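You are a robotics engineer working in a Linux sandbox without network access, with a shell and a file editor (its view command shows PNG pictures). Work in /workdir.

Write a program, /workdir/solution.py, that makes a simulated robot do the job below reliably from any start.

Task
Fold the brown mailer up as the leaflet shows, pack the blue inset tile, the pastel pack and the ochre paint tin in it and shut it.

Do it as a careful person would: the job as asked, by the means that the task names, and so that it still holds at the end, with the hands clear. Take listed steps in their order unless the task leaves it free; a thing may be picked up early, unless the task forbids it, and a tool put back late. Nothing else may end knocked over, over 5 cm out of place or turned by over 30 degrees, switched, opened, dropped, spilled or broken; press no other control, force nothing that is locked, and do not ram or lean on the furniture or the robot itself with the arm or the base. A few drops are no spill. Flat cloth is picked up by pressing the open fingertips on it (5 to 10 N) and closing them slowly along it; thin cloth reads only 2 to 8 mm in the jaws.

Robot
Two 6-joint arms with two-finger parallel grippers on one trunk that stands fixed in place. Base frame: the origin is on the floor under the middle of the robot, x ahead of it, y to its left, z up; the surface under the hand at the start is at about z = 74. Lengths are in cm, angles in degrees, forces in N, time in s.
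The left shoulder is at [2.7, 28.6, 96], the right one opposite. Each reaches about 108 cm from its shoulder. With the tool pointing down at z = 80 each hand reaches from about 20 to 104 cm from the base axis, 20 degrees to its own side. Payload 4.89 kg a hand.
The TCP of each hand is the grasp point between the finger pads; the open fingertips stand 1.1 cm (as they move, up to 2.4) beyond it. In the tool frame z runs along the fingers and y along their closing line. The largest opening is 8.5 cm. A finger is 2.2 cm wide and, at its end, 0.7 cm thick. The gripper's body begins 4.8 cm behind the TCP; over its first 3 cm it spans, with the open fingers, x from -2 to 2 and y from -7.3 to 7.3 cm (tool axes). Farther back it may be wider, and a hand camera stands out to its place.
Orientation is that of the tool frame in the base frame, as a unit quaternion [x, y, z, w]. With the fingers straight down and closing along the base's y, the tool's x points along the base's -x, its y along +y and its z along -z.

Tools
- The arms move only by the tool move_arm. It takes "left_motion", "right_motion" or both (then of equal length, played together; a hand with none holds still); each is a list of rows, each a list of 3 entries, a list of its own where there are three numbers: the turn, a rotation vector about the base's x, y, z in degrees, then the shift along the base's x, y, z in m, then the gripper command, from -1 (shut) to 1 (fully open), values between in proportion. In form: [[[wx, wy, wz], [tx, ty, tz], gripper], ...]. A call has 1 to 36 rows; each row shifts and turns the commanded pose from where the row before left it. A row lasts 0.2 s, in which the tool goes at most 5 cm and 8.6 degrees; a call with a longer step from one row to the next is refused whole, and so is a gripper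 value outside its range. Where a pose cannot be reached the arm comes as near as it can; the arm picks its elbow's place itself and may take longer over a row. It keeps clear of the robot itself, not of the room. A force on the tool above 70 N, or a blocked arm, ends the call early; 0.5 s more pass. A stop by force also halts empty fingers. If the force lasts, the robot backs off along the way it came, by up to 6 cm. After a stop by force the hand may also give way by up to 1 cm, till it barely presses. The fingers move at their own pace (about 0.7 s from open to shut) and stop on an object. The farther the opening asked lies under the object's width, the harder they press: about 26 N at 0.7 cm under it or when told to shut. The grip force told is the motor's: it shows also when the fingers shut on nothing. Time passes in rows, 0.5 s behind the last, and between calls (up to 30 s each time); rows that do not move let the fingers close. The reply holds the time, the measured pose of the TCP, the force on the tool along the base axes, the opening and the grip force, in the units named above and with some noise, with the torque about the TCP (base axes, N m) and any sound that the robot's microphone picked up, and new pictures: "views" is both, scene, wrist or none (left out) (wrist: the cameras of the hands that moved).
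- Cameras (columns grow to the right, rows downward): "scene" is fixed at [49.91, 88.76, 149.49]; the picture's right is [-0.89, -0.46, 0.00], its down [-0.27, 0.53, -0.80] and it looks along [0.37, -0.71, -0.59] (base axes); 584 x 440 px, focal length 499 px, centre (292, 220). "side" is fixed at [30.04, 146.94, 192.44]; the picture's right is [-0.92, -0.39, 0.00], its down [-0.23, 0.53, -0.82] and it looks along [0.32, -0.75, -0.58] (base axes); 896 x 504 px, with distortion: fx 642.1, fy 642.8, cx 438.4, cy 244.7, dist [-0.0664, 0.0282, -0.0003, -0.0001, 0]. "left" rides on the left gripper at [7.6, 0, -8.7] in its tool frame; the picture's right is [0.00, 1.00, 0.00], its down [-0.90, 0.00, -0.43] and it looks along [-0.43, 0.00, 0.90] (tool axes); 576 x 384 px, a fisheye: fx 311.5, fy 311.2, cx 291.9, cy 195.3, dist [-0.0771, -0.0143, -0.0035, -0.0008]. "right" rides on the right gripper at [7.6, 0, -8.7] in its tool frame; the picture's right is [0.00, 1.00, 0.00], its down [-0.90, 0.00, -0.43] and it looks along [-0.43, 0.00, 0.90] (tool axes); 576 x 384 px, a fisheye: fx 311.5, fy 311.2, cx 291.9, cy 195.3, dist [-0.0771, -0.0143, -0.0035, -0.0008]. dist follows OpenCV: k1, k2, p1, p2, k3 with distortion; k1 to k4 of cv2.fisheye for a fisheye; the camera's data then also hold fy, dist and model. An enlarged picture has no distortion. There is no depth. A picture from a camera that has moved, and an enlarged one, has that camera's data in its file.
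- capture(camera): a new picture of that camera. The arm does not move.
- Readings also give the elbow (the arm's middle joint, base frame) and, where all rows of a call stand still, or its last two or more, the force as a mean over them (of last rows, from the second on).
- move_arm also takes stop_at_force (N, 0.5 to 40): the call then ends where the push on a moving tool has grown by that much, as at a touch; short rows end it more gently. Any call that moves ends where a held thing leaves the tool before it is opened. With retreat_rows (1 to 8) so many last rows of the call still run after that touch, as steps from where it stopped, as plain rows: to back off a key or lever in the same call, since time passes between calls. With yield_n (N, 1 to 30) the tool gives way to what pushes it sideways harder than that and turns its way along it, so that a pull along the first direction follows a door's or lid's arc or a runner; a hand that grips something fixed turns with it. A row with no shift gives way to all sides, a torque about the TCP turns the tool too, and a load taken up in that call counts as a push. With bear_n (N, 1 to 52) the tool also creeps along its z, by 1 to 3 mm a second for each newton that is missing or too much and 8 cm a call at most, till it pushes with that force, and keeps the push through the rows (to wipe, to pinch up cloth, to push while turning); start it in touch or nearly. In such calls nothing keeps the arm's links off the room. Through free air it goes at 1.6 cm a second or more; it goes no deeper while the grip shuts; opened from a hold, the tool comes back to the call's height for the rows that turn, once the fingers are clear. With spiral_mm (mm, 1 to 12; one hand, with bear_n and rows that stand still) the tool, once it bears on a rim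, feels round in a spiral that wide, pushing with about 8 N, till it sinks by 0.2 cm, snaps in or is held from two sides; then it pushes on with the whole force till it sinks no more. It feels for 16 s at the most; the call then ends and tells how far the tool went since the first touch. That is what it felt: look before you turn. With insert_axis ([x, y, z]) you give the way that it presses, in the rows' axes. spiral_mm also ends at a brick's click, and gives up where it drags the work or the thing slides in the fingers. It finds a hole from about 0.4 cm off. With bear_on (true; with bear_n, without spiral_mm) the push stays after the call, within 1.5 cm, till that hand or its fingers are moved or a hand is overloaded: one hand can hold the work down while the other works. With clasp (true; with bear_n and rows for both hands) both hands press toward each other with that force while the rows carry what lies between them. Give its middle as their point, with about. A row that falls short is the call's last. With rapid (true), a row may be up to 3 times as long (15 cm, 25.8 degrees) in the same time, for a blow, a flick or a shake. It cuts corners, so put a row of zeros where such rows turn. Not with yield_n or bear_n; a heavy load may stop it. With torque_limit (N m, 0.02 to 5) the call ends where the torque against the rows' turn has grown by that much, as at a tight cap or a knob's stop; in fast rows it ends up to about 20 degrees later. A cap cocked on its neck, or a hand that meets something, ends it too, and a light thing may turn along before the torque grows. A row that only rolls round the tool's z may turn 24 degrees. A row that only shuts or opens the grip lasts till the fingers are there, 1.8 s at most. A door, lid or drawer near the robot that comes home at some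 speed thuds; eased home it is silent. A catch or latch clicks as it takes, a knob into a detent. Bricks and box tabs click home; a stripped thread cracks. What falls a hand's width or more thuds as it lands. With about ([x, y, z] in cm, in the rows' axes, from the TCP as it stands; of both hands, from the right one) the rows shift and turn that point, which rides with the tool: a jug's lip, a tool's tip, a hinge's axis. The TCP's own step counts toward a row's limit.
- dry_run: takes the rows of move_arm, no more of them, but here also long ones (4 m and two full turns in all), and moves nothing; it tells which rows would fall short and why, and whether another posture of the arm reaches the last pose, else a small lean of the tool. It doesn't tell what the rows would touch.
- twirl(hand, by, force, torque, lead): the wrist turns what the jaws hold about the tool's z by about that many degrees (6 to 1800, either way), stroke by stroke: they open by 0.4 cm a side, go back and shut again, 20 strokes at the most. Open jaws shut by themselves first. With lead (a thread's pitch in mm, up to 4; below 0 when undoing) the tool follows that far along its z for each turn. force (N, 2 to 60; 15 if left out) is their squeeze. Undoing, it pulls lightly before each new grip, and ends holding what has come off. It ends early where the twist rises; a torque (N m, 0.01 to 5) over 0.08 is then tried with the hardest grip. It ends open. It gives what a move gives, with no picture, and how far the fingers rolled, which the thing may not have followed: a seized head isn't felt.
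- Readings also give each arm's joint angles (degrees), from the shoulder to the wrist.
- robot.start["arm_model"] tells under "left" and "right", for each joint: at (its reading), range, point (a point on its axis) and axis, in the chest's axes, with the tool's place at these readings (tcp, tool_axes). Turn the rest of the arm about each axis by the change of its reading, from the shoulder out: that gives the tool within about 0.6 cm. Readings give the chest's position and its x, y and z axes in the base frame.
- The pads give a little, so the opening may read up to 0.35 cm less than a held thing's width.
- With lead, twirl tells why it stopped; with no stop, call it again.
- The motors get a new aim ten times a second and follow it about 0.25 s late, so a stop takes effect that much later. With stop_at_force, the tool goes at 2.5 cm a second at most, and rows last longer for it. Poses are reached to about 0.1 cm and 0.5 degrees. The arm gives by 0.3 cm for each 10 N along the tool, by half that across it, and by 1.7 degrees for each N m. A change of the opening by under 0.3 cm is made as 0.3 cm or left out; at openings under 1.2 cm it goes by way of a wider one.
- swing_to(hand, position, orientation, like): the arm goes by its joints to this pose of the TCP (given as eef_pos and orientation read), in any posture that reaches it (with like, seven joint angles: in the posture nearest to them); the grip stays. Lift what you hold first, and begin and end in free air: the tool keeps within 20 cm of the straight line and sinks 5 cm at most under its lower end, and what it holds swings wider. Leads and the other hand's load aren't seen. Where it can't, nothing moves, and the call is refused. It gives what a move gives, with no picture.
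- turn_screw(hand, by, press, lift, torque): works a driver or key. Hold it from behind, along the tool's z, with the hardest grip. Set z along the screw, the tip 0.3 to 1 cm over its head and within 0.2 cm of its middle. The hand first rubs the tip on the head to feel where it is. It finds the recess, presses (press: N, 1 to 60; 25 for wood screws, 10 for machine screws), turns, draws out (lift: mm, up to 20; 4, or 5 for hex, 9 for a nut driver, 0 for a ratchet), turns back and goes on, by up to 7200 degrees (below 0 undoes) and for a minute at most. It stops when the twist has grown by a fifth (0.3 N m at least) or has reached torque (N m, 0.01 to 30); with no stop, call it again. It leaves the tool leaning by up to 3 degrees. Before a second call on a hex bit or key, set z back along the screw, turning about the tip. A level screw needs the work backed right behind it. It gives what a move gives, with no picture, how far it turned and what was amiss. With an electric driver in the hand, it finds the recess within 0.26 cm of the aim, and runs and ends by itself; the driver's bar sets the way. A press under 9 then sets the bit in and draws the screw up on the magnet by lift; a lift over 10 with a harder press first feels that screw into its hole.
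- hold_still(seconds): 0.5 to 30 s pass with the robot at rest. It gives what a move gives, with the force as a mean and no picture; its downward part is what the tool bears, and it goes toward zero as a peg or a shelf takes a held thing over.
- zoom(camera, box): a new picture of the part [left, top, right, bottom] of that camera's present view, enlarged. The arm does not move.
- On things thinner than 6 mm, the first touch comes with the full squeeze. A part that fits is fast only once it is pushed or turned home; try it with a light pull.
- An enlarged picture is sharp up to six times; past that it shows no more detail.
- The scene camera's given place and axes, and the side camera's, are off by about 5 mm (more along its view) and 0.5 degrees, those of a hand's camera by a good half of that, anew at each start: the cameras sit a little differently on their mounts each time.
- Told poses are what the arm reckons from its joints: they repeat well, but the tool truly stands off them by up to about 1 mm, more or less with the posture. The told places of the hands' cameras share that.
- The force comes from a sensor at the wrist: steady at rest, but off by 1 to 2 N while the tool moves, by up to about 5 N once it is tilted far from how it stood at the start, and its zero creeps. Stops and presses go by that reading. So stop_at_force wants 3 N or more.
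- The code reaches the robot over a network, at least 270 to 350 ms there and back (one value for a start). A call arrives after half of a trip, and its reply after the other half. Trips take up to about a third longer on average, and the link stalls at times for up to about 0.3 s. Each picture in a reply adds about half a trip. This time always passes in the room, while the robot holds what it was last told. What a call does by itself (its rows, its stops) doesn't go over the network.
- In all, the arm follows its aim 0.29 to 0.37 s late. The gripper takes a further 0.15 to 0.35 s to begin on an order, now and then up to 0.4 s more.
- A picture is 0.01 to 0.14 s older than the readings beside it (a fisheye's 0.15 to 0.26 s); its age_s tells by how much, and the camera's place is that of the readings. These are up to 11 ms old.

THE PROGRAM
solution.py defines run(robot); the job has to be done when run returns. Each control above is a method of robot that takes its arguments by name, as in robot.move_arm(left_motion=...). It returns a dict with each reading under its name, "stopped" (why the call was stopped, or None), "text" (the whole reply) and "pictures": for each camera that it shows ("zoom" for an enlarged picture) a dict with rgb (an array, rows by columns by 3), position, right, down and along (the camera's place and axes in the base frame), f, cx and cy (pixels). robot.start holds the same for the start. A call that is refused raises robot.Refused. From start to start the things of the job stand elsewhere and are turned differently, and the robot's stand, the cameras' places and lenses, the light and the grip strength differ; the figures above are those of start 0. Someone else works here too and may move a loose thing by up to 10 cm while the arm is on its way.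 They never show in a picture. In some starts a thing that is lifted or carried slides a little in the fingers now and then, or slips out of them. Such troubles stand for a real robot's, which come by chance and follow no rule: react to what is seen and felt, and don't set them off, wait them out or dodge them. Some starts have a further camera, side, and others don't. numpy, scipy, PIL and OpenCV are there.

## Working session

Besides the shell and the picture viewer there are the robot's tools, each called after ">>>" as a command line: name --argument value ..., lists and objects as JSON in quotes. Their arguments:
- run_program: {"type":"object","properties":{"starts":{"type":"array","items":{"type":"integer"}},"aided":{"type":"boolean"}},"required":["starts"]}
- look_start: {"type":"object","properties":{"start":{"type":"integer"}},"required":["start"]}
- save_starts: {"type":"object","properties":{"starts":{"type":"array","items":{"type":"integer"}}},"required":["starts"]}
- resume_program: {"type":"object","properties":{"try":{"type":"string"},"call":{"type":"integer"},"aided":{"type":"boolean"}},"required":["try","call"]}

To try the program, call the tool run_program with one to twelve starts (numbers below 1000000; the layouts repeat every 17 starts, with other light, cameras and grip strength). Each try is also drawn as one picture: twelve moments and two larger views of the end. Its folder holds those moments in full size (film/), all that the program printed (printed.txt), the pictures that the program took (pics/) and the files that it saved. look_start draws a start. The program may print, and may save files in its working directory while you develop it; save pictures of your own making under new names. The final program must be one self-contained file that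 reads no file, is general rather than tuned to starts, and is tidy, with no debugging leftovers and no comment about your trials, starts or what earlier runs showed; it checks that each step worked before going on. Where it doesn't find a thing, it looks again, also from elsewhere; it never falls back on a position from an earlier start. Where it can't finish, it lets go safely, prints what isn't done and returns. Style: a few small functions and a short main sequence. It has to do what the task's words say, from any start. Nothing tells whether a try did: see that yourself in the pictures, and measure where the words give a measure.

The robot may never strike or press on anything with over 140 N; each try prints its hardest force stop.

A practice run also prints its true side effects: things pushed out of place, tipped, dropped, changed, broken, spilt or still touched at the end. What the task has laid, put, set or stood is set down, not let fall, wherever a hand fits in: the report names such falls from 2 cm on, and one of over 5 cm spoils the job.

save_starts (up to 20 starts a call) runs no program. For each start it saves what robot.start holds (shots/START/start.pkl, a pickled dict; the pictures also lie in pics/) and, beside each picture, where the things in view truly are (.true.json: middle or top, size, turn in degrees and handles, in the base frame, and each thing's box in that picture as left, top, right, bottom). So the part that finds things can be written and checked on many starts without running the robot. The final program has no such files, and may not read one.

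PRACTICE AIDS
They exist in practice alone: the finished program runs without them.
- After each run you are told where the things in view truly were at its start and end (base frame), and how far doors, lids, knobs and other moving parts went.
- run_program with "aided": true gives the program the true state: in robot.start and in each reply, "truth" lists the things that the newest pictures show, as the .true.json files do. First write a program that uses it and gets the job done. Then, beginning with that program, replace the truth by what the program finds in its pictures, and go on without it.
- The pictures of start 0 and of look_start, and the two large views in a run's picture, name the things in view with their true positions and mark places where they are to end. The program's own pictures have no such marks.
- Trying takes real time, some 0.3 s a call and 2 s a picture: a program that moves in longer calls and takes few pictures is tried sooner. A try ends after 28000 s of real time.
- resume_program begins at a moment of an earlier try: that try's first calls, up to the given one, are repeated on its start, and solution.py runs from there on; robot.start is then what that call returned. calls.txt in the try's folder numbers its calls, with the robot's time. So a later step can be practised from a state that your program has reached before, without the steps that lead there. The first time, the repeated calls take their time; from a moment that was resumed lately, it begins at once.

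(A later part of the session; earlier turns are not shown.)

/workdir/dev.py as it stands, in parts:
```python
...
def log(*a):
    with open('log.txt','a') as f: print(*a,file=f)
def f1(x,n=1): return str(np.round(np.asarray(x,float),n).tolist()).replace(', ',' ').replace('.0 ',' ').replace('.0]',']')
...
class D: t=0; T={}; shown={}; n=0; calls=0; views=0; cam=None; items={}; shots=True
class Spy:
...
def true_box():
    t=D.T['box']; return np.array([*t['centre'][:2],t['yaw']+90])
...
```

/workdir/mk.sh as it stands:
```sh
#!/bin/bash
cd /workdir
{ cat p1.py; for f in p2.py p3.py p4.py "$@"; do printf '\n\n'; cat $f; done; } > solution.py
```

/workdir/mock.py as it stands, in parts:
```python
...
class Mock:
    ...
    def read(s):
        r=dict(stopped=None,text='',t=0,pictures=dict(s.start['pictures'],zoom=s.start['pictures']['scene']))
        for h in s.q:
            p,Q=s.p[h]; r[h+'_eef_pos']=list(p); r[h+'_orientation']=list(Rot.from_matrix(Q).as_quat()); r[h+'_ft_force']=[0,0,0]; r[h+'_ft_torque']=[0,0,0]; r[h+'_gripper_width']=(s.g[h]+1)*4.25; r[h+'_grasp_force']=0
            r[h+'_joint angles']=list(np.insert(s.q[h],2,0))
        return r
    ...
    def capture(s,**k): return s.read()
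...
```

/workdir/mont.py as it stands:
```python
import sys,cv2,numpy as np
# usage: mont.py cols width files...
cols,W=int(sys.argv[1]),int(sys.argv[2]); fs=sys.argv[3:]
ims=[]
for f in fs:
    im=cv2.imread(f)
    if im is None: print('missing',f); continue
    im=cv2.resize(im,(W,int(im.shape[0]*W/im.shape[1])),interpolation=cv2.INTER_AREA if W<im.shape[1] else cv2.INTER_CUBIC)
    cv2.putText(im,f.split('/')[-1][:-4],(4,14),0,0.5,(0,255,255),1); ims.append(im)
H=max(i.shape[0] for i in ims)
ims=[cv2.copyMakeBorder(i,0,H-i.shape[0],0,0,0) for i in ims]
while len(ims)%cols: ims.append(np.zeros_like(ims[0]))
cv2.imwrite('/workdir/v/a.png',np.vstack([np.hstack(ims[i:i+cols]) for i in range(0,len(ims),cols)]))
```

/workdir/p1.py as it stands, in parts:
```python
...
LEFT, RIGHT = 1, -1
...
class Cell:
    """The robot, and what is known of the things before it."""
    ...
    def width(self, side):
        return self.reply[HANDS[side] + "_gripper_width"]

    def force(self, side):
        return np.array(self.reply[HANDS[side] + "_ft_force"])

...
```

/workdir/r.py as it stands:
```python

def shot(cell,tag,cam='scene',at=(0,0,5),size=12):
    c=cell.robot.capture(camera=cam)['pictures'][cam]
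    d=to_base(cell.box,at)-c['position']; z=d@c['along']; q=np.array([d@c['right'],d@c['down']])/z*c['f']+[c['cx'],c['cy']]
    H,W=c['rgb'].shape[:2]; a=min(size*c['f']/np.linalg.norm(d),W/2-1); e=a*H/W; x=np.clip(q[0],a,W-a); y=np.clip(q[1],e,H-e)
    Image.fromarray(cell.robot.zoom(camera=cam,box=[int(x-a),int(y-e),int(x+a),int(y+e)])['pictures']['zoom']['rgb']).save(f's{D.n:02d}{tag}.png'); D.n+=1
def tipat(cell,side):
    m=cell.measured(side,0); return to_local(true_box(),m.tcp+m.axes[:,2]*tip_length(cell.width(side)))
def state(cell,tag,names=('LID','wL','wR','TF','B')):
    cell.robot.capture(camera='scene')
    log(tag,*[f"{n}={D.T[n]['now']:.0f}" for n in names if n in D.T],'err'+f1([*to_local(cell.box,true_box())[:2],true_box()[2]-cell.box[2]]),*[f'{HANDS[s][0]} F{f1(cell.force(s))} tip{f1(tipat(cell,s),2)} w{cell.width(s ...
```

```bash
cd /workdir && cat p2.py && cat ends.py seq.py && ls runs | tail -30
```

```text
# ---------------------------------------------------------------- seeing

# solids: convex parts in the thing's frame; colour: the channel that outweighs another, and by
# what share at the least and for certain; headings: those that the thing is looked for in;
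# share: how much of the solids' outlines has to show.
Thing = namedtuple("Thing", "solids colour headings share", defaults=[0.5])


def prism(half_outline, height):
    """A solid that is symmetric about the u axis."""
    return np.array([(u, side * v, z) for u, v in half_outline for side in HANDS for z in (0, height)])


def block(length, width, height):
    return prism([(-length / 2, width / 2), (length / 2, width / 2)], height)


TABLE_COLOUR = np.array([102, 95, 86])
BROWN = (0, 2, 0.15, 0.25)
SIDE_FLAPS = [block(13.2, 33.4, 0.3), prism([(-6.2, 16.7), (-5.85, 23.5), (5.85, 23.5), (6.2, 16.7)], 0.3)]
END_WALLS = [prism([(end * 6.8, 16.05), (end * 11, 16.05), (end * 12.3, 13.7), (end * 12.7, 10)], 0.3)
             for end in (-1, 1)]
LID = [prism([(12.7, 9.1), (13.5, 10.8), (15.3, 12.6), (17.9, 14.55), (22.3, 14.55), (24.3, 9.1)], 0.3),
       prism([(24, 8.7), (28.8, 8.7), (30.4, 8.1), (31, 6.5)], 0.3)]
BLANK = Thing(SIDE_FLAPS + END_WALLS + LID, BROWN, span(-60, 60, 4), 0.18)
FLAPS = Thing(SIDE_FLAPS, BROWN, span(-12, 12, 3), 0.18)
TRAY = Thing([block(13.2, 20.9, 6.55)], BROWN, span(-36, 36, 3))
ITEMS = {
    TIN: Thing([prism([(2.4 * cos(a), 2.4 * sin(a)) for a in span(15, 165, 30)], 1.7)], (1, 2, 0.33, 0.45), [0]),
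    PACK: Thing([block(8, 4.2, 1.7)], (0, 1, 0.28, 0.40), span(-90, 80, 10)),
    TILE: Thing([block(5, 5, 1.6)], (2, 0, 0.15, 0.30), span(-40, 40, 10)),
}
CELL = 0.4
GRID = np.stack(np.meshgrid(np.arange(44, 112, CELL), np.arange(-62, 62, CELL), TABLE, indexing="ij"), -1)[:, :, 0]


def sample(view, image, points):
    """The image's values where the fisheye view shows these points; nan outside of it."""
    x, y, z = np.moveaxis((points - view.position) @ view.axes, -1, 0)
    lens, radius = view.lens, np.hypot(x, y) + 1e-9
    angle = np.arctan2(radius, z)
    scale = angle * np.polyval([*lens["dist"][::-1], 1], angle ** 2) / radius
    columns, rows = lens["f"] * scale * x + lens["cx"] - 0.5, lens["fy"] * scale * y + lens["cy"] - 0.5
    values = cv2.remap(image, columns.astype(np.float32), rows.astype(np.float32), cv2.INTER_LINEAR,
                       borderValue=np.nan)
    return np.where(angle < 1.0, values, np.nan)


def shows(view, colour, points):
    """From 0 to 1, how well the view shows the colour at these points."""
    more, less, least, certain = colour
    a, b = view.rgb[..., more], view.rgb[..., less]
    return sample(view, np.clip(((a - b) / (a + b + 20) - least) / (certain - least), 0, 1), points)


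def chart(views, colour, height):
    """Where the level at this height over the table shows the colour."""
    return np.nan_to_num(np.fmax.reduce([shows(view, colour, GRID + height * Z) for view in views]))


def balance(views, side):
    """The gains that give the table, on this hand's side of the blank, its usual colour."""
    beside = (abs(GRID[..., 0] - 77) < 14) & (abs(side * GRID[..., 1] - 43) < 11)
    seen = [[sample(view, view.rgb[..., channel], GRID)[beside] for view in views if view.side == side]
            for channel in range(3)]
    return np.float32(TABLE_COLOUR / np.nanmedian(seen, axis=(1, 2)))


def stencil(thing, heading):
    """Weights that are positive on the thing's footprint and negative around it."""
    radius = int(max(np.linalg.norm(solid, axis=1).max() for solid in thing.solids) / CELL) + 6
    inside = np.zeros((2 * radius + 1, 2 * radius + 1), np.float32)
    for solid in thing.solids:
        corners = (solid @ turn(Z, heading).T)[:, 1::-1] / CELL + radius
        cv2.fillConvexPoly(inside, cv2.convexHull(np.round(corners).astype(np.int32)), 1)
    around = cv2.dilate(inside, np.ones((9, 9))) - inside
    return inside / inside.sum() - around / around.sum()


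def best_match(views, thing, near, within):
    """The rough pose in which the thing's footprint best matches the views."""
    shown = chart(views, thing.colour, thing.solids[0][:, 2].max())
    if thing.colour != BROWN:
        shown = cv2.morphologyEx(shown, cv2.MORPH_CLOSE, cv2.getStructuringElement(cv2.MORPH_ELLIPSE, (11, 11)))
    allowed = np.linalg.norm(GRID[..., :2] - near[:2], axis=-1) < within
    scores = np.array([cv2.filter2D(shown, -1, stencil(thing, heading)) * allowed for heading in thing.headings])
    best = np.unravel_index(scores.argmax(), scores.shape)
    return np.array([*GRID[best[1:]][:2], thing.headings[best[0]]]), scores[best]


def outline(view, solids):
    """Points along the solids' outlines in this view, and the outward direction at each."""
    points, outward = [], []
    for solid in solids:
        rays = solid - view.position
        rays = rays[ConvexHull(rays[:, :2] / -rays[:, 2:]).vertices]
        for a, b in zip(rays, np.roll(rays, -1, axis=0)):
            count, normal = int(np.linalg.norm(b - a) / 0.3), np.cross(a, b)
            points += [view.position + a + (b - a) * (k + 0.5) / count for k in range(count)]
            outward += [normal / np.linalg.norm(normal)] * count
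    return np.array(points), np.array(outward)


def edges(view, thing, pose, reach):
    """Outline points, their outward directions, and how far out the picture's edge lies (or nan)."""
    points, outward = outline(view, [to_base(pose, solid) for solid in thing.solids])
    offsets = np.arange(-reach - 0.3, reach + 0.31, 0.03)
    tint = cv2.GaussianBlur(view.rgb[..., thing.colour[0]] - view.rgb[..., thing.colour[1]], (0, 0), 0.7)
    profiles = sample(view, tint, points[:, None] + outward[:, None] * offsets[:, None])
    profiles = np.maximum.accumulate(profiles[:, ::-1], axis=1)[:, ::-1]
    drops = np.nan_to_num(profiles[:, :-12] - profiles[:, 12:])
    best = drops.argmax(axis=1)
    found = (drops.max(axis=1) > 18) & (best > 0) & (best < drops.shape[1] - 1)
    return points, outward, np.where(found, offsets[best + 6], np.nan)


def refine(cell, views, thing, pose, calibrate=False):
    """Fit the pose, and with calibrate the cameras' mounts, to the edges in the views.

    Returns the pose and the share of the outline that lies on an edge in the best view."""
    firmness = np.array([0.01, 0.01, 0.1] + ([0.3] * 3 + [20] * 3) * 2) * 3
    size = 15 if calibrate else 3
    for reach in (1.5, 1.0, 0.6, 0.4, 0.3, 0.3):
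        rows, gaps, shares = [], [], []
        for view in map(cell.corrected, views):
            points, outward, gap = edges(view, thing, pose, reach)
            lever = np.cross(points - to_base(pose, BASE), outward)[:, 2:]
            mount = -np.hstack([outward @ view.axes, np.cross(points - view.position, outward) @ view.axes])
            rows += [np.hstack([outward[:, :2], lever] + [mount * (view.side == side) for side in HANDS])]
            gaps += [gap]
            shares += [np.mean(abs(gap) < 0.2)]
        rows, gaps = np.vstack(rows), np.concatenate(gaps)
        weights = np.nan_to_num(1 / np.hypot(1, gaps / (0.3 * reach)))
        known = np.concatenate([np.zeros(3), *cell.mounts.values()])
        change = np.linalg.lstsq(np.vstack([rows * weights[:, None], np.diag(firmness)])[:, :size],
                                 np.r_[np.nan_to_num(gaps) * weights, -firmness * known], rcond=None)[0]
        pose = pose + [change[0], change[1], np.degrees(change[2])]
        for side, correction in zip(HANDS, change[3:].reshape(-1, 6)):
            cell.mounts[side] += correction
    return pose, max(shares)


def locate(cell, views, thing, near, within, calibrate=False):
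    """The thing's pose, or None if the views don't show it that close to near."""
    pose, score = best_match([cell.corrected(view) for view in views], thing, near, within)
    if score < 0.15:
        return None
    pose, share = refine(cell, views, thing, pose, calibrate)
    return pose if share > thing.share else None


def table_edge(views):
    """The x at which the brown floor gives way to the grey table."""
    profile = chart(views, BROWN, 0)[:70, abs(GRID[0, :, 1]) < 45].mean(axis=1)
    drops = profile[:-3] - profile[3:]
    require(drops.max() > 0.2, "the table's edge is not to be seen")
    return GRID[drops.argmax(), 0, 0] + 1.5 * CELL


def bare_table(views):
    """Where some view shows grey, and nothing brown or red lies within 4 cm."""
    brown = np.nan_to_num(np.fmin.reduce([shows(view, BROWN, GRID) for view in views]), nan=1)
    return cv2.dilate(cv2.blur(brown, (5, 5)), np.ones((21, 21))) < 0.6
import glob,cv2,sys,numpy as np
ims=[]
for d in sorted(glob.glob('runs/%s_*'%sys.argv[1])):
    fs=sorted(glob.glob(d+'/pics/*.png'))
    a=cv2.imread(fs[-1])[50:260,160:440]; b=cv2.imread(fs[-2])[70:270,148:428]
    im=np.vstack([b,a]); cv2.putText(im,d.split('start')[1],(4,14),0,0.5,(0,255,255),1); ims.append(im)
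while len(ims)%6: ims.append(ims[0]*0)
cv2.imwrite('v/a.png',np.vstack([np.hstack(ims[i:i+6]) for i in range(0,len(ims),6)]))
import sys,glob,json
for d in sorted(glob.glob('runs/%s_*'%sys.argv[1])):
    out=[]
    for f in sorted(glob.glob(d+'/pics/*.json')):
        j=json.load(open(f)); n=f.split('/')[-1][:-5]
        if n.startswith('000'): continue
        p=j.get('position') or j.get('pos')
        out.append('%s%s(%.0f,%.0f,%.0f)'%(n.split('_')[0],n.split('_')[1][0].upper(),*p))
    print(d[-6:],open(d+'/printed.txt').read().strip()[:200],' '.join(out[6:]))
046_start30110
047_start30105
047_start30109
047_start30110
048_start30111
048_start30112
048_start30113
048_start30114
048_start30115
048_start30116
048_start30117
048_start41200
048_start41201
048_start41202
048_start41203
048_start41204
049_start52305
049_start52306
049_start52307
049_start52308
049_start52309
049_start52310
049_start52311
049_start52312
049_start52313
049_start52314
049_start52315
049_start52316
050_start52308
051_start52309
```

```bash
cd /workdir && tail -32 runs/049_start52308/calls.txt | cut -c1-220; echo; tail -28 runs/049_start52309/calls.txt | cut -c1-220; ls runs/049_start52308 runs/049_start52308/film; python3 ends.py 049
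```

```text
284 694.0 s move_arm
285 699.6 s move_arm
286 701.3 s move_arm
287 702.4 s move_arm
288 707.1 s move_arm
289 709.0 s move_arm
290 710.1 s move_arm
291 716.1 s move_arm
292 723.9 s hold_still
293 727.1 s move_arm
294 729.2 s move_arm
295 731.0 s move_arm
296 735.5 s move_arm
297 743.8 s move_arm
298 745.6 s hold_still
299 747.9 s move_arm
300 752.0 s move_arm
301 759.0 s move_arm
302 760.9 s move_arm
303 763.8 s move_arm
304 768.0 s move_arm
305 774.8 s hold_still
306 777.0 s move_arm
307 780.9 s move_arm
308 783.3 s move_arm
309 787.1 s hold_still
310 787.5 s capture
311 789.5 s move_arm
312 792.1 s move_arm
313 793.3 s move_arm
314 796.0 s move_arm
315 798.5 s move_arm

279 691.7 s move_arm
280 696.7 s move_arm
281 698.5 s move_arm
282 699.7 s move_arm
283 704.5 s move_arm
284 706.5 s move_arm
285 707.7 s move_arm
286 713.7 s move_arm
287 721.5 s hold_still
288 724.7 s move_arm
289 727.4 s move_arm
290 729.1 s move_arm
291 733.8 s move_arm
292 742.1 s move_arm
293 743.9 s hold_still
294 746.3 s move_arm
295 750.3 s move_arm
296 757.3 s move_arm
297 759.3 s move_arm
298 762.3 s move_arm
299 766.5 s move_arm
300 773.4 s hold_still
301 775.6 s move_arm
302 779.5 s move_arm
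303 781.1 s move_arm
304 785.1 s hold_still
305 785.4 s capture
306 789.9 s move_arm
runs/049_start52308:
calls.txt
film
film.png
pics
printed.txt
solution.py

runs/049_start52308/film:
00_0s.png
01_29s.png
02_65s.png
03_92s.png
04_135s.png
05_186s.png
06_263s.png
07_330s.png
08_457s.png
09_568s.png
10_746s.png
11_799s.png
```

View /workdir/v/a.png

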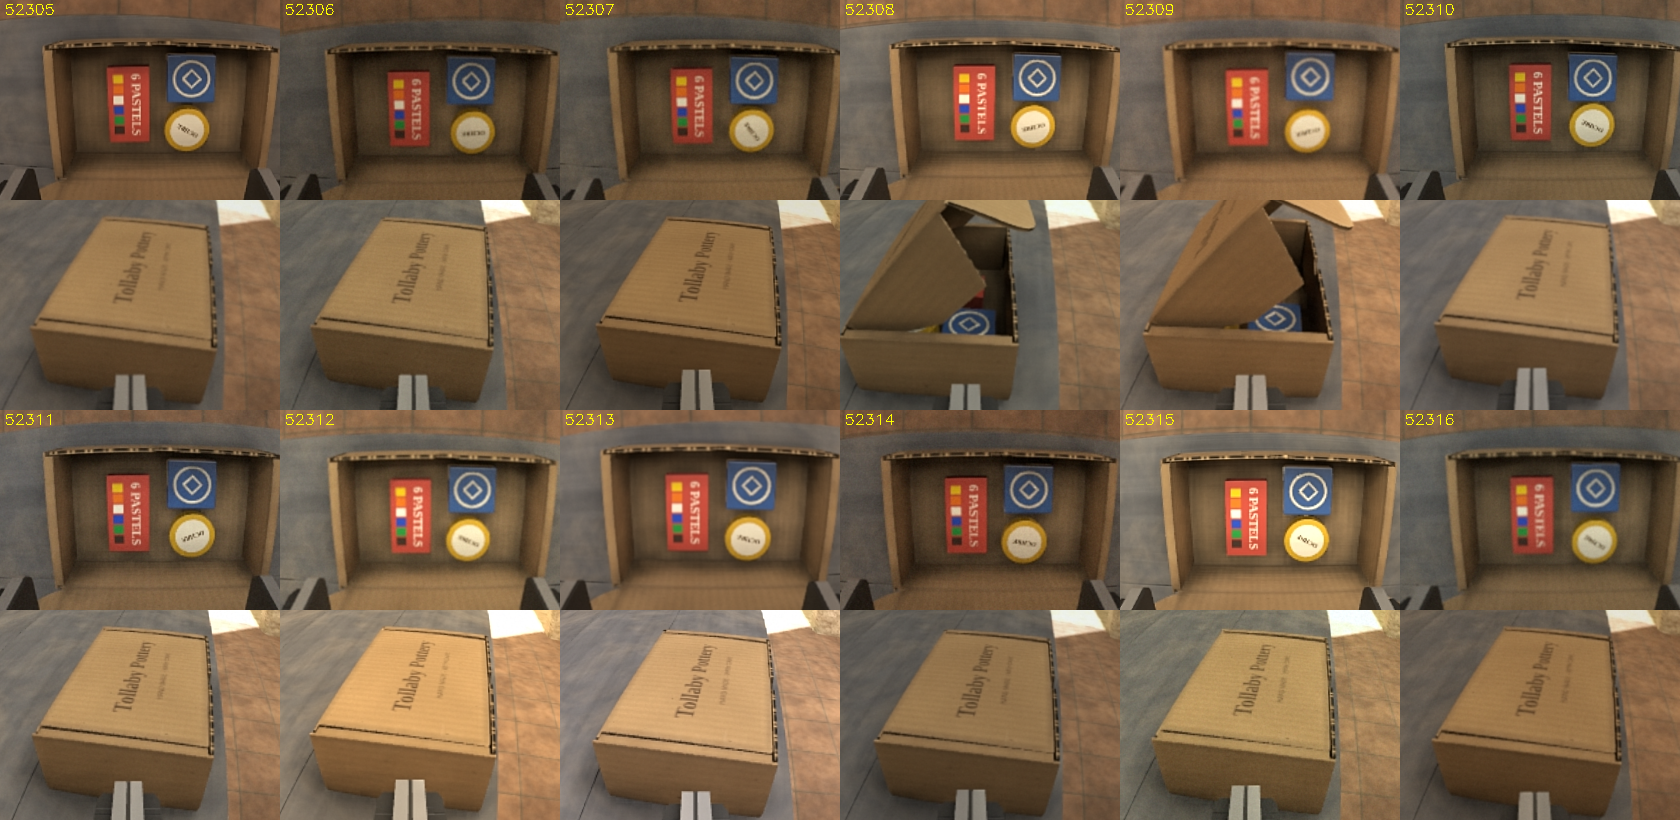

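```bash
cd /workdir && cat > q.py <<'E'
def run(robot):
    spy=Spy(robot); cell=Cell(spy); D.shots=False
    for c in ('scene','left','right'): spy.capture(camera=c)
    log('box',f1(true_box(),2),*[f"{n}={D.T[n]['now']:.0f}" for n in('B','LID','TF','F','wL','wR') if n in D.T],'FL',f1(cell.force(LEFT),0),'FR',f1(cell.force(RIGHT),0),'w',f1(cell.width(RIGHT),2))
    print(open('log.txt').read())
    cell.box=true_box(); shot(cell,'z',size=20)
E
./mk.sh dev.py r.py q.py; cat runs/050_start52308/log.txt | cut -c1-150; ls runs/049_start52309/film; python3 mont.py 2 800 runs/049_start52308/film/10_746s.png runs/049_start52309/film/10_*.png
```

```text
box [67.41 -3.95 0.18]
2 start  eBR=90 eFL=90 eFR=90 iL=91 iR=88 oL=90 oR=90 tL=88 tR=92 wL=93 wR=94 err[0.1 -0.1 -0.2]
  c 5 L err [0.1 -0.1 -0.2] B=90 LID=-1 TF=-0 F=90 FL [-0 -0 -2] FR [-0 1 0] w 0.0
  c 8 L err [0.1 -0.1 -0.2] B=90 LID=-1 TF=-0 F=90 FL [1 1 14] FR [-0 1 -0] w 0.0
  c 11 L err [0.1 -0.1 -0.2] B=90 LID=-1 TF=-0 F=90 FL [0 3 15] FR [-0 0 0] w 0.0
11 pin_rim  B=90 F=90 eBL=90 err[0.1 -0.1 -0.2]
  c 14 R err [0.1 -0.1 -0.2] B=90 LID=-1 TF=-0 F=90 FL [-0 3 15] FR [-0 0 -1] w 6.07
  c 17 R err [0.1 -0.1 -0.2] B=90 LID=0 TF=-0 F=90 FL [0 3 15] FR [0 -0 -1] w 0.29
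  c 20 R err [0.1 -0.1 -0.2] B=90 LID=0 TF=-0 F=90 FL [0 3 15] FR [0 -0 -1] w 0.29
  c 23 R err [0.1 -0.2 -0.2] B=85 LID=-24 TF=114 F=90 FL [2 1 15] FR [-2 1 4] w 0.31
    TF^114
  c 28 R err [0.1 -0.2 -0.2] B=91 LID=-3 TF=70 F=90 FL [2 1 15] FR [0 1 1] w 0.29
  c 31 R err [0.1 -0.3 -0.2] B=91 LID=-8 TF=67 F=90 FL [1 1 15] FR [-1 -2 -2] w 3.0
  c 34 R err [0.1 -0.3 -0.2] B=91 LID=-8 TF=67 F=90 FL [1 1 15] FR [-0 -2 -2] w 3.0
35 crease_flap  LID=-8 TF=67 err[0.1 -0.3 -0.2]
  c 38 R err [0.1 -0.3 -0.2] B=91 LID=-8 TF=67 F=90 FL [0 1 15] FR [-1 1 1] w 0.0
  c 41 R err [0.1 -0.3 -0.2] B=91 LID=74 TF=67 F=90 FL [0 1 15] FR [1 0 1] w 0.0
  c 45 R err [0.1 -0.3 -0.2] B=91 LID=43 TF=67 F=90 FL [0 1 15] FR [-0 0 0] w 0.0
46 lower_lid  LID=43 err[0.1 -0.3 -0.2]
  c 49 R err [0.1 -0.3 -0.2] B=91 LID=43 TF=67 F=90 FL [1 1 14] FR [-0 1 0] w 0.0
  c 52 R err [0.1 -0.3 -0.2] B=89 LID=68 TF=105 F=90 FL [1 1 15] FR [-4 -1 1] w 0.0
  c 55 R err [0.1 -0.3 -0.2] B=90 LID=67 TF=102 F=90 FL [1 1 14] FR [-0 -0 -2] w 0.0
  c 58 R err [0.1 -0.3 -0.2] B=90 LID=67 TF=102 F=90 FL [0 1 15] FR [-0 0 0] w 0.0
  c 61 R err [0.1 -0.3 -0.2] B=90 LID=90 TF=89 F=89 FL [0 1 15] FR [-1 0 1] w 0.0
  c 65 R err [0.1 -0.3 -0.2] B=90 LID=90 TF=89 F=89 FL [0 1 15] FR [-0 0 -1] w 0.0
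  c 68 R err [0.1 -0.3 -0.2] B=91 LID=90 TF=89 F=89 FL [0 1 15] FR [-0 1 0] w 0.0
69 tuck_flap  LID=90 TF=89 err[0.1 -0.3 -0.2]
00_0s.png
01_26s.png
02_63s.png
03_88s.png
04_128s.png
05_175s.png
06_250s.png
07_312s.png
08_436s.png
09_540s.png
10_722s.png
11_790s.png
```

>>> resume_program --try "049_start52309" --call 296 --aided true

```text
start 52309: the program ran to its end; ended at 760 s after 5 calls; force stops 0; side effects: order box flap is still touched; order box left side is still touched; order box left roll is still touched; picture: runs/052_start52309/film.png
truly, at the start (base frame, cm): brown mailer middle [70.6, 3.4, 74.1], turned -101.0 degrees; blue inset tile middle [83.0, 28.3, 74.8], turned -108.0 degrees; brown mailer inside top [71.0, 3.3, 74.3], turned -101.0 degrees; pastel pack middle [67.7, -28.0, 74.8], turned 19.0 degrees; ochre paint tin middle [76.9, -32.4, 74.8], turned -62.0 degrees; brown mailer right front ear middle [59.0, -7.5, 74.1], turned to -0.0 degrees (shut 90.0, open 0.0); brown mailer right inner wall middle [66.8, -16.7, 74.1], turned to 0.0 degrees (shut 90.0, open 0.0); brown mailer right wall top middle [67.5, -13.3, 74.1], turned to 0.0 degrees (shut 90.0, open 0.0); brown mailer right outer wall middle [68.1, -9.9, 74.1], turned to 0.0 degrees (shut 90.0, open 0.0); brown mailer left inner wall middle [74.4, 23.4, 74.1], turned to 0.0 degrees (shut 90.0, open 0.0); brown mailer left front ear middle [63.7, 17.8, 74.1], turned to -0.0 degrees (shut 90.0, open 0.0); brown mailer left wall top middle [73.8, 20.1, 74.1], turned to 0.0 degrees (shut 90.0, open 0.0); brown mailer left outer wall middle [73.1, 16.6, 74.1], turned to 0.0 degrees (shut 90.0, open 0.0); brown mailer right back ear middle [77.5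, -11.0, 74.1], turned to 0.0 degrees (shut 90.0, open 0.0); brown mailer front wall middle [61.3, 5.1, 74.1], turned to 0.0 degrees (shut 90.0, open 0.0); brown mailer left back ear middle [82.3, 14.3, 74.1], turned to 0.0 degrees (shut 90.0, open 0.0)
truly, at the end (base frame, cm): brown mailer middle [67.6, -4.6, 74.1], turned -89.0 degrees; blue inset tile middle [64.8, -1.8, 75.1], turned -89.0 degrees; pastel pack middle [68.2, -8.1, 75.1], turned 1.0 degrees; brown mailer left wall top middle [67.5, 5.4, 80.5], turned to 88.9 degrees (shut 90.0, open 0.0); brown mailer left lid wing middle [67.1, 4.5, 80.9], turned to 93.2 degrees (shut 90.0, open 0.0); brown mailer left outer wall middle [67.5, 5.7, 77.3], turned to 89.9 degrees (shut 90.0, open 0.0); brown mailer tuck flap middle [62.1, -4.7, 82.8], turned to 103.5 degrees (shut 90.0, open 0.0); brown mailer left inner wall middle [67.5, 5.0, 77.4], turned to 90.4 degrees (shut 90.0, open 0.0); brown mailer front wall middle [61.2, -4.7, 77.3], turned to 90.0 degrees (shut 90.0, open 0.0); brown mailer lid middle [68.3, -4.6, 83.0], turned to 66.2 degrees (shut 90.0, open 0.0); brown mailer back wall middle [74.0, -4.5, 77.3], turned to 89.7 degrees (shut 90.0, open 0.0); brown mailer right lid wing middle [67.4, -13.6, 80.9], turned to 94.3 degrees (shut 90.0, open 0.0); brown mailer right wall top middle [67.7, -14.6, 80.4], turned to 90.5 degrees (shut 90.0, open 0.0); brown mailer right inner wall middle [67.7, -14.2, 77.3], turned to 88.9 degrees (shut 90.0, open 0.0); brown mailer right outer wall middle [67.7, -15.0, 77.3], turned to 89.6 degrees (shut 90.0, open 0.0)
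truly, parts that move: brown mailer right front ear turns from 90 (shut) to 0 (open) degrees: -0 at the start, -0 to -0 on the way, -0 at the end; brown mailer right inner wall turns from 90 (shut) to 0 (open) degrees: 0 at the start, 0 to 88.9 on the way, 88.9 at the end; brown mailer right wall top turns from 90 (shut) to 0 (open) degrees: 0 at the start, 0 to 90.5 on the way, 90.5 at the end; brown mailer right outer wall turns from 90 (shut) to 0 (open) degrees: 0 at the start, 0 to 89.6 on the way, 89.6 at the end; brown mailer left inner wall turns from 90 (shut) to 0 (open) degrees: 0 at the start, 0 to 90.4 on the way, 90.4 at the end; brown mailer left front ear turns from 90 (shut) to 0 (open) degrees: -0 at the start, -0 to 90 on the way, 90 at the end; brown mailer left wall top turns from 90 (shut) to 0 (open) degrees: 0 at the start, 0 to 89 on the way, 88.9 at the end; brown mailer left outer wall turns from 90 (shut) to 0 (open) degrees: 0 at the start, 0 to 90.4 on the way, 89.9 at the end
box [67.6 -4.6 1] B=90 LID=66 TF=104 F=90 wL=93 wR=94 FL [-0 2 17] FR [0 -4 -4] w 0.0
```

>>> resume_program --try "049_start52309" --call 298 --aided true

```text
start 52309: the program ran to its end; ended at 765 s after 5 calls; force stops 0; side effects: order box flap is still touched; order box left side is still touched; order box left roll is still touched; picture: runs/053_start52309/film.png
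truly, at the start (base frame, cm): brown mailer middle [70.6, 3.4, 74.1], turned -101.0 degrees; blue inset tile middle [83.0, 28.3, 74.8], turned -108.0 degrees; brown mailer inside top [71.0, 3.3, 74.3], turned -101.0 degrees; pastel pack middle [67.7, -28.0, 74.8], turned 19.0 degrees; ochre paint tin middle [76.9, -32.4, 74.8], turned -62.0 degrees; brown mailer right front ear middle [59.0, -7.5, 74.1], turned to -0.0 degrees (shut 90.0, open 0.0); brown mailer right inner wall middle [66.8, -16.7, 74.1], turned to 0.0 degrees (shut 90.0, open 0.0); brown mailer right wall top middle [67.5, -13.3, 74.1], turned to 0.0 degrees (shut 90.0, open 0.0); brown mailer right outer wall middle [68.1, -9.9, 74.1], turned to 0.0 degrees (shut 90.0, open 0.0); brown mailer left inner wall middle [74.4, 23.4, 74.1], turned to 0.0 degrees (shut 90.0, open 0.0); brown mailer left front ear middle [63.7, 17.8, 74.1], turned to -0.0 degrees (shut 90.0, open 0.0); brown mailer left wall top middle [73.8, 20.1, 74.1], turned to 0.0 degrees (shut 90.0, open 0.0); brown mailer left outer wall middle [73.1, 16.6, 74.1], turned to 0.0 degrees (shut 90.0, open 0.0); brown mailer right back ear middle [77.5, -11.0, 74.1], turned to 0.0 degrees (shut 90.0, open 0.0); brown mailer front wall middle [61.3, 5.1, 74.1], turned to 0.0 degrees (shut 90.0, open 0.0); brown mailer left back ear middle [82.3, 14.3, 74.1], turned to 0.0 degrees (shut 90.0, open 0.0)
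truly, at the end (base frame, cm): brown mailer middle [67.6, -4.6, 74.1], turned -89.0 degrees; blue inset tile middle [64.8, -1.8, 75.1], turned -89.0 degrees; pastel pack middle [68.2, -8.1, 75.1], turned 1.0 degrees; ochre paint tin middle [70.6, -1.8, 75.1], turned -75.0 degrees; brown mailer tuck flap middle [64.5, -4.6, 88.7], turned to 91.9 degrees (shut 90.0, open 0.0); brown mailer left wall top middle [67.5, 5.4, 80.5], turned to 88.9 degrees (shut 90.0, open 0.0); brown mailer left lid wing middle [68.3, 4.5, 84.1], turned to 93.2 degrees (shut 90.0, open 0.0); brown mailer left outer wall middle [67.5, 5.7, 77.3], turned to 89.9 degrees (shut 90.0, open 0.0); brown mailer left inner wall middle [67.5, 5.0, 77.4], turned to 90.4 degrees (shut 90.0, open 0.0); brown mailer left front ear middle [63.9, 5.3, 77.2], turned to 90.0 degrees (shut 90.0, open 0.0); brown mailer lid middle [70.4, -4.6, 85.4], turned to 37.9 degrees (shut 90.0, open 0.0); brown mailer right lid wing middle [68.5, -13.6, 84.1], turned to 94.3 degrees (shut 90.0, open 0.0); brown mailer front wall middle [61.2, -4.7, 77.3], turned to 89.4 degrees (shut 90.0, open 0.0); brown mailer right wall top middle [67.7, -14.6, 80.5], turned to 90.4 degrees (shut 90.0, open 0.0); brown mailer back wall middle [74.1, -4.5, 77.3], turned to 88.9 degrees (shut 90.0, open 0.0); brown mailer right front ear middle [64.2, -14.7, 77.2], turned to 89.6 degrees (shut 90.0, open 0.0)
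truly, parts that move: brown mailer right front ear turns from 90 (shut) to 0 (open) degrees: -0 at the start, -0 to 89.6 on the way, 89.6 at the end; brown mailer right inner wall turns from 90 (shut) to 0 (open) degrees: 0 at the start, 0 to 89 on the way, 89 at the end; brown mailer right wall top turns from 90 (shut) to 0 (open) degrees: 0 at the start, 0 to 90.5 on the way, 90.4 at the end; brown mailer right outer wall turns from 90 (shut) to 0 (open) degrees: 0 at the start, 0 to 89.6 on the way, 89.6 at the end; brown mailer left inner wall turns from 90 (shut) to 0 (open) degrees: 0 at the start, 0 to 90.4 on the way, 90.4 at the end; brown mailer left front ear turns from 90 (shut) to 0 (open) degrees: -0 at the start, -0 to 90 on the way, 90 at the end; brown mailer left wall top turns from 90 (shut) to 0 (open) degrees: 0 at the start, 0 to 88.9 on the way, 88.9 at the end; brown mailer left outer wall turns from 90 (shut) to 0 (open) degrees: 0 at the start, 0 to 90 on the way, 89.9 at the end
box [67.6 -4.6 1] B=89 LID=38 TF=92 F=89 wL=93 wR=94 FL [-0 3 17] FR [-2 1 1] w 0.0
```

```bash
cd /workdir && python3 mont.py 2 800 runs/052_start52309/s00z.png runs/053_start52309/s00z.png runs/05[23]_start52309/pics/*_left.png; ls runs/053_start52309/pics
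```

```text
352_scene.json
352_scene.png
353_left.json
353_left.png
354_right.json
354_right.png
355_scene.json
355_scene.png
356_zoom.json
356_zoom.png
```

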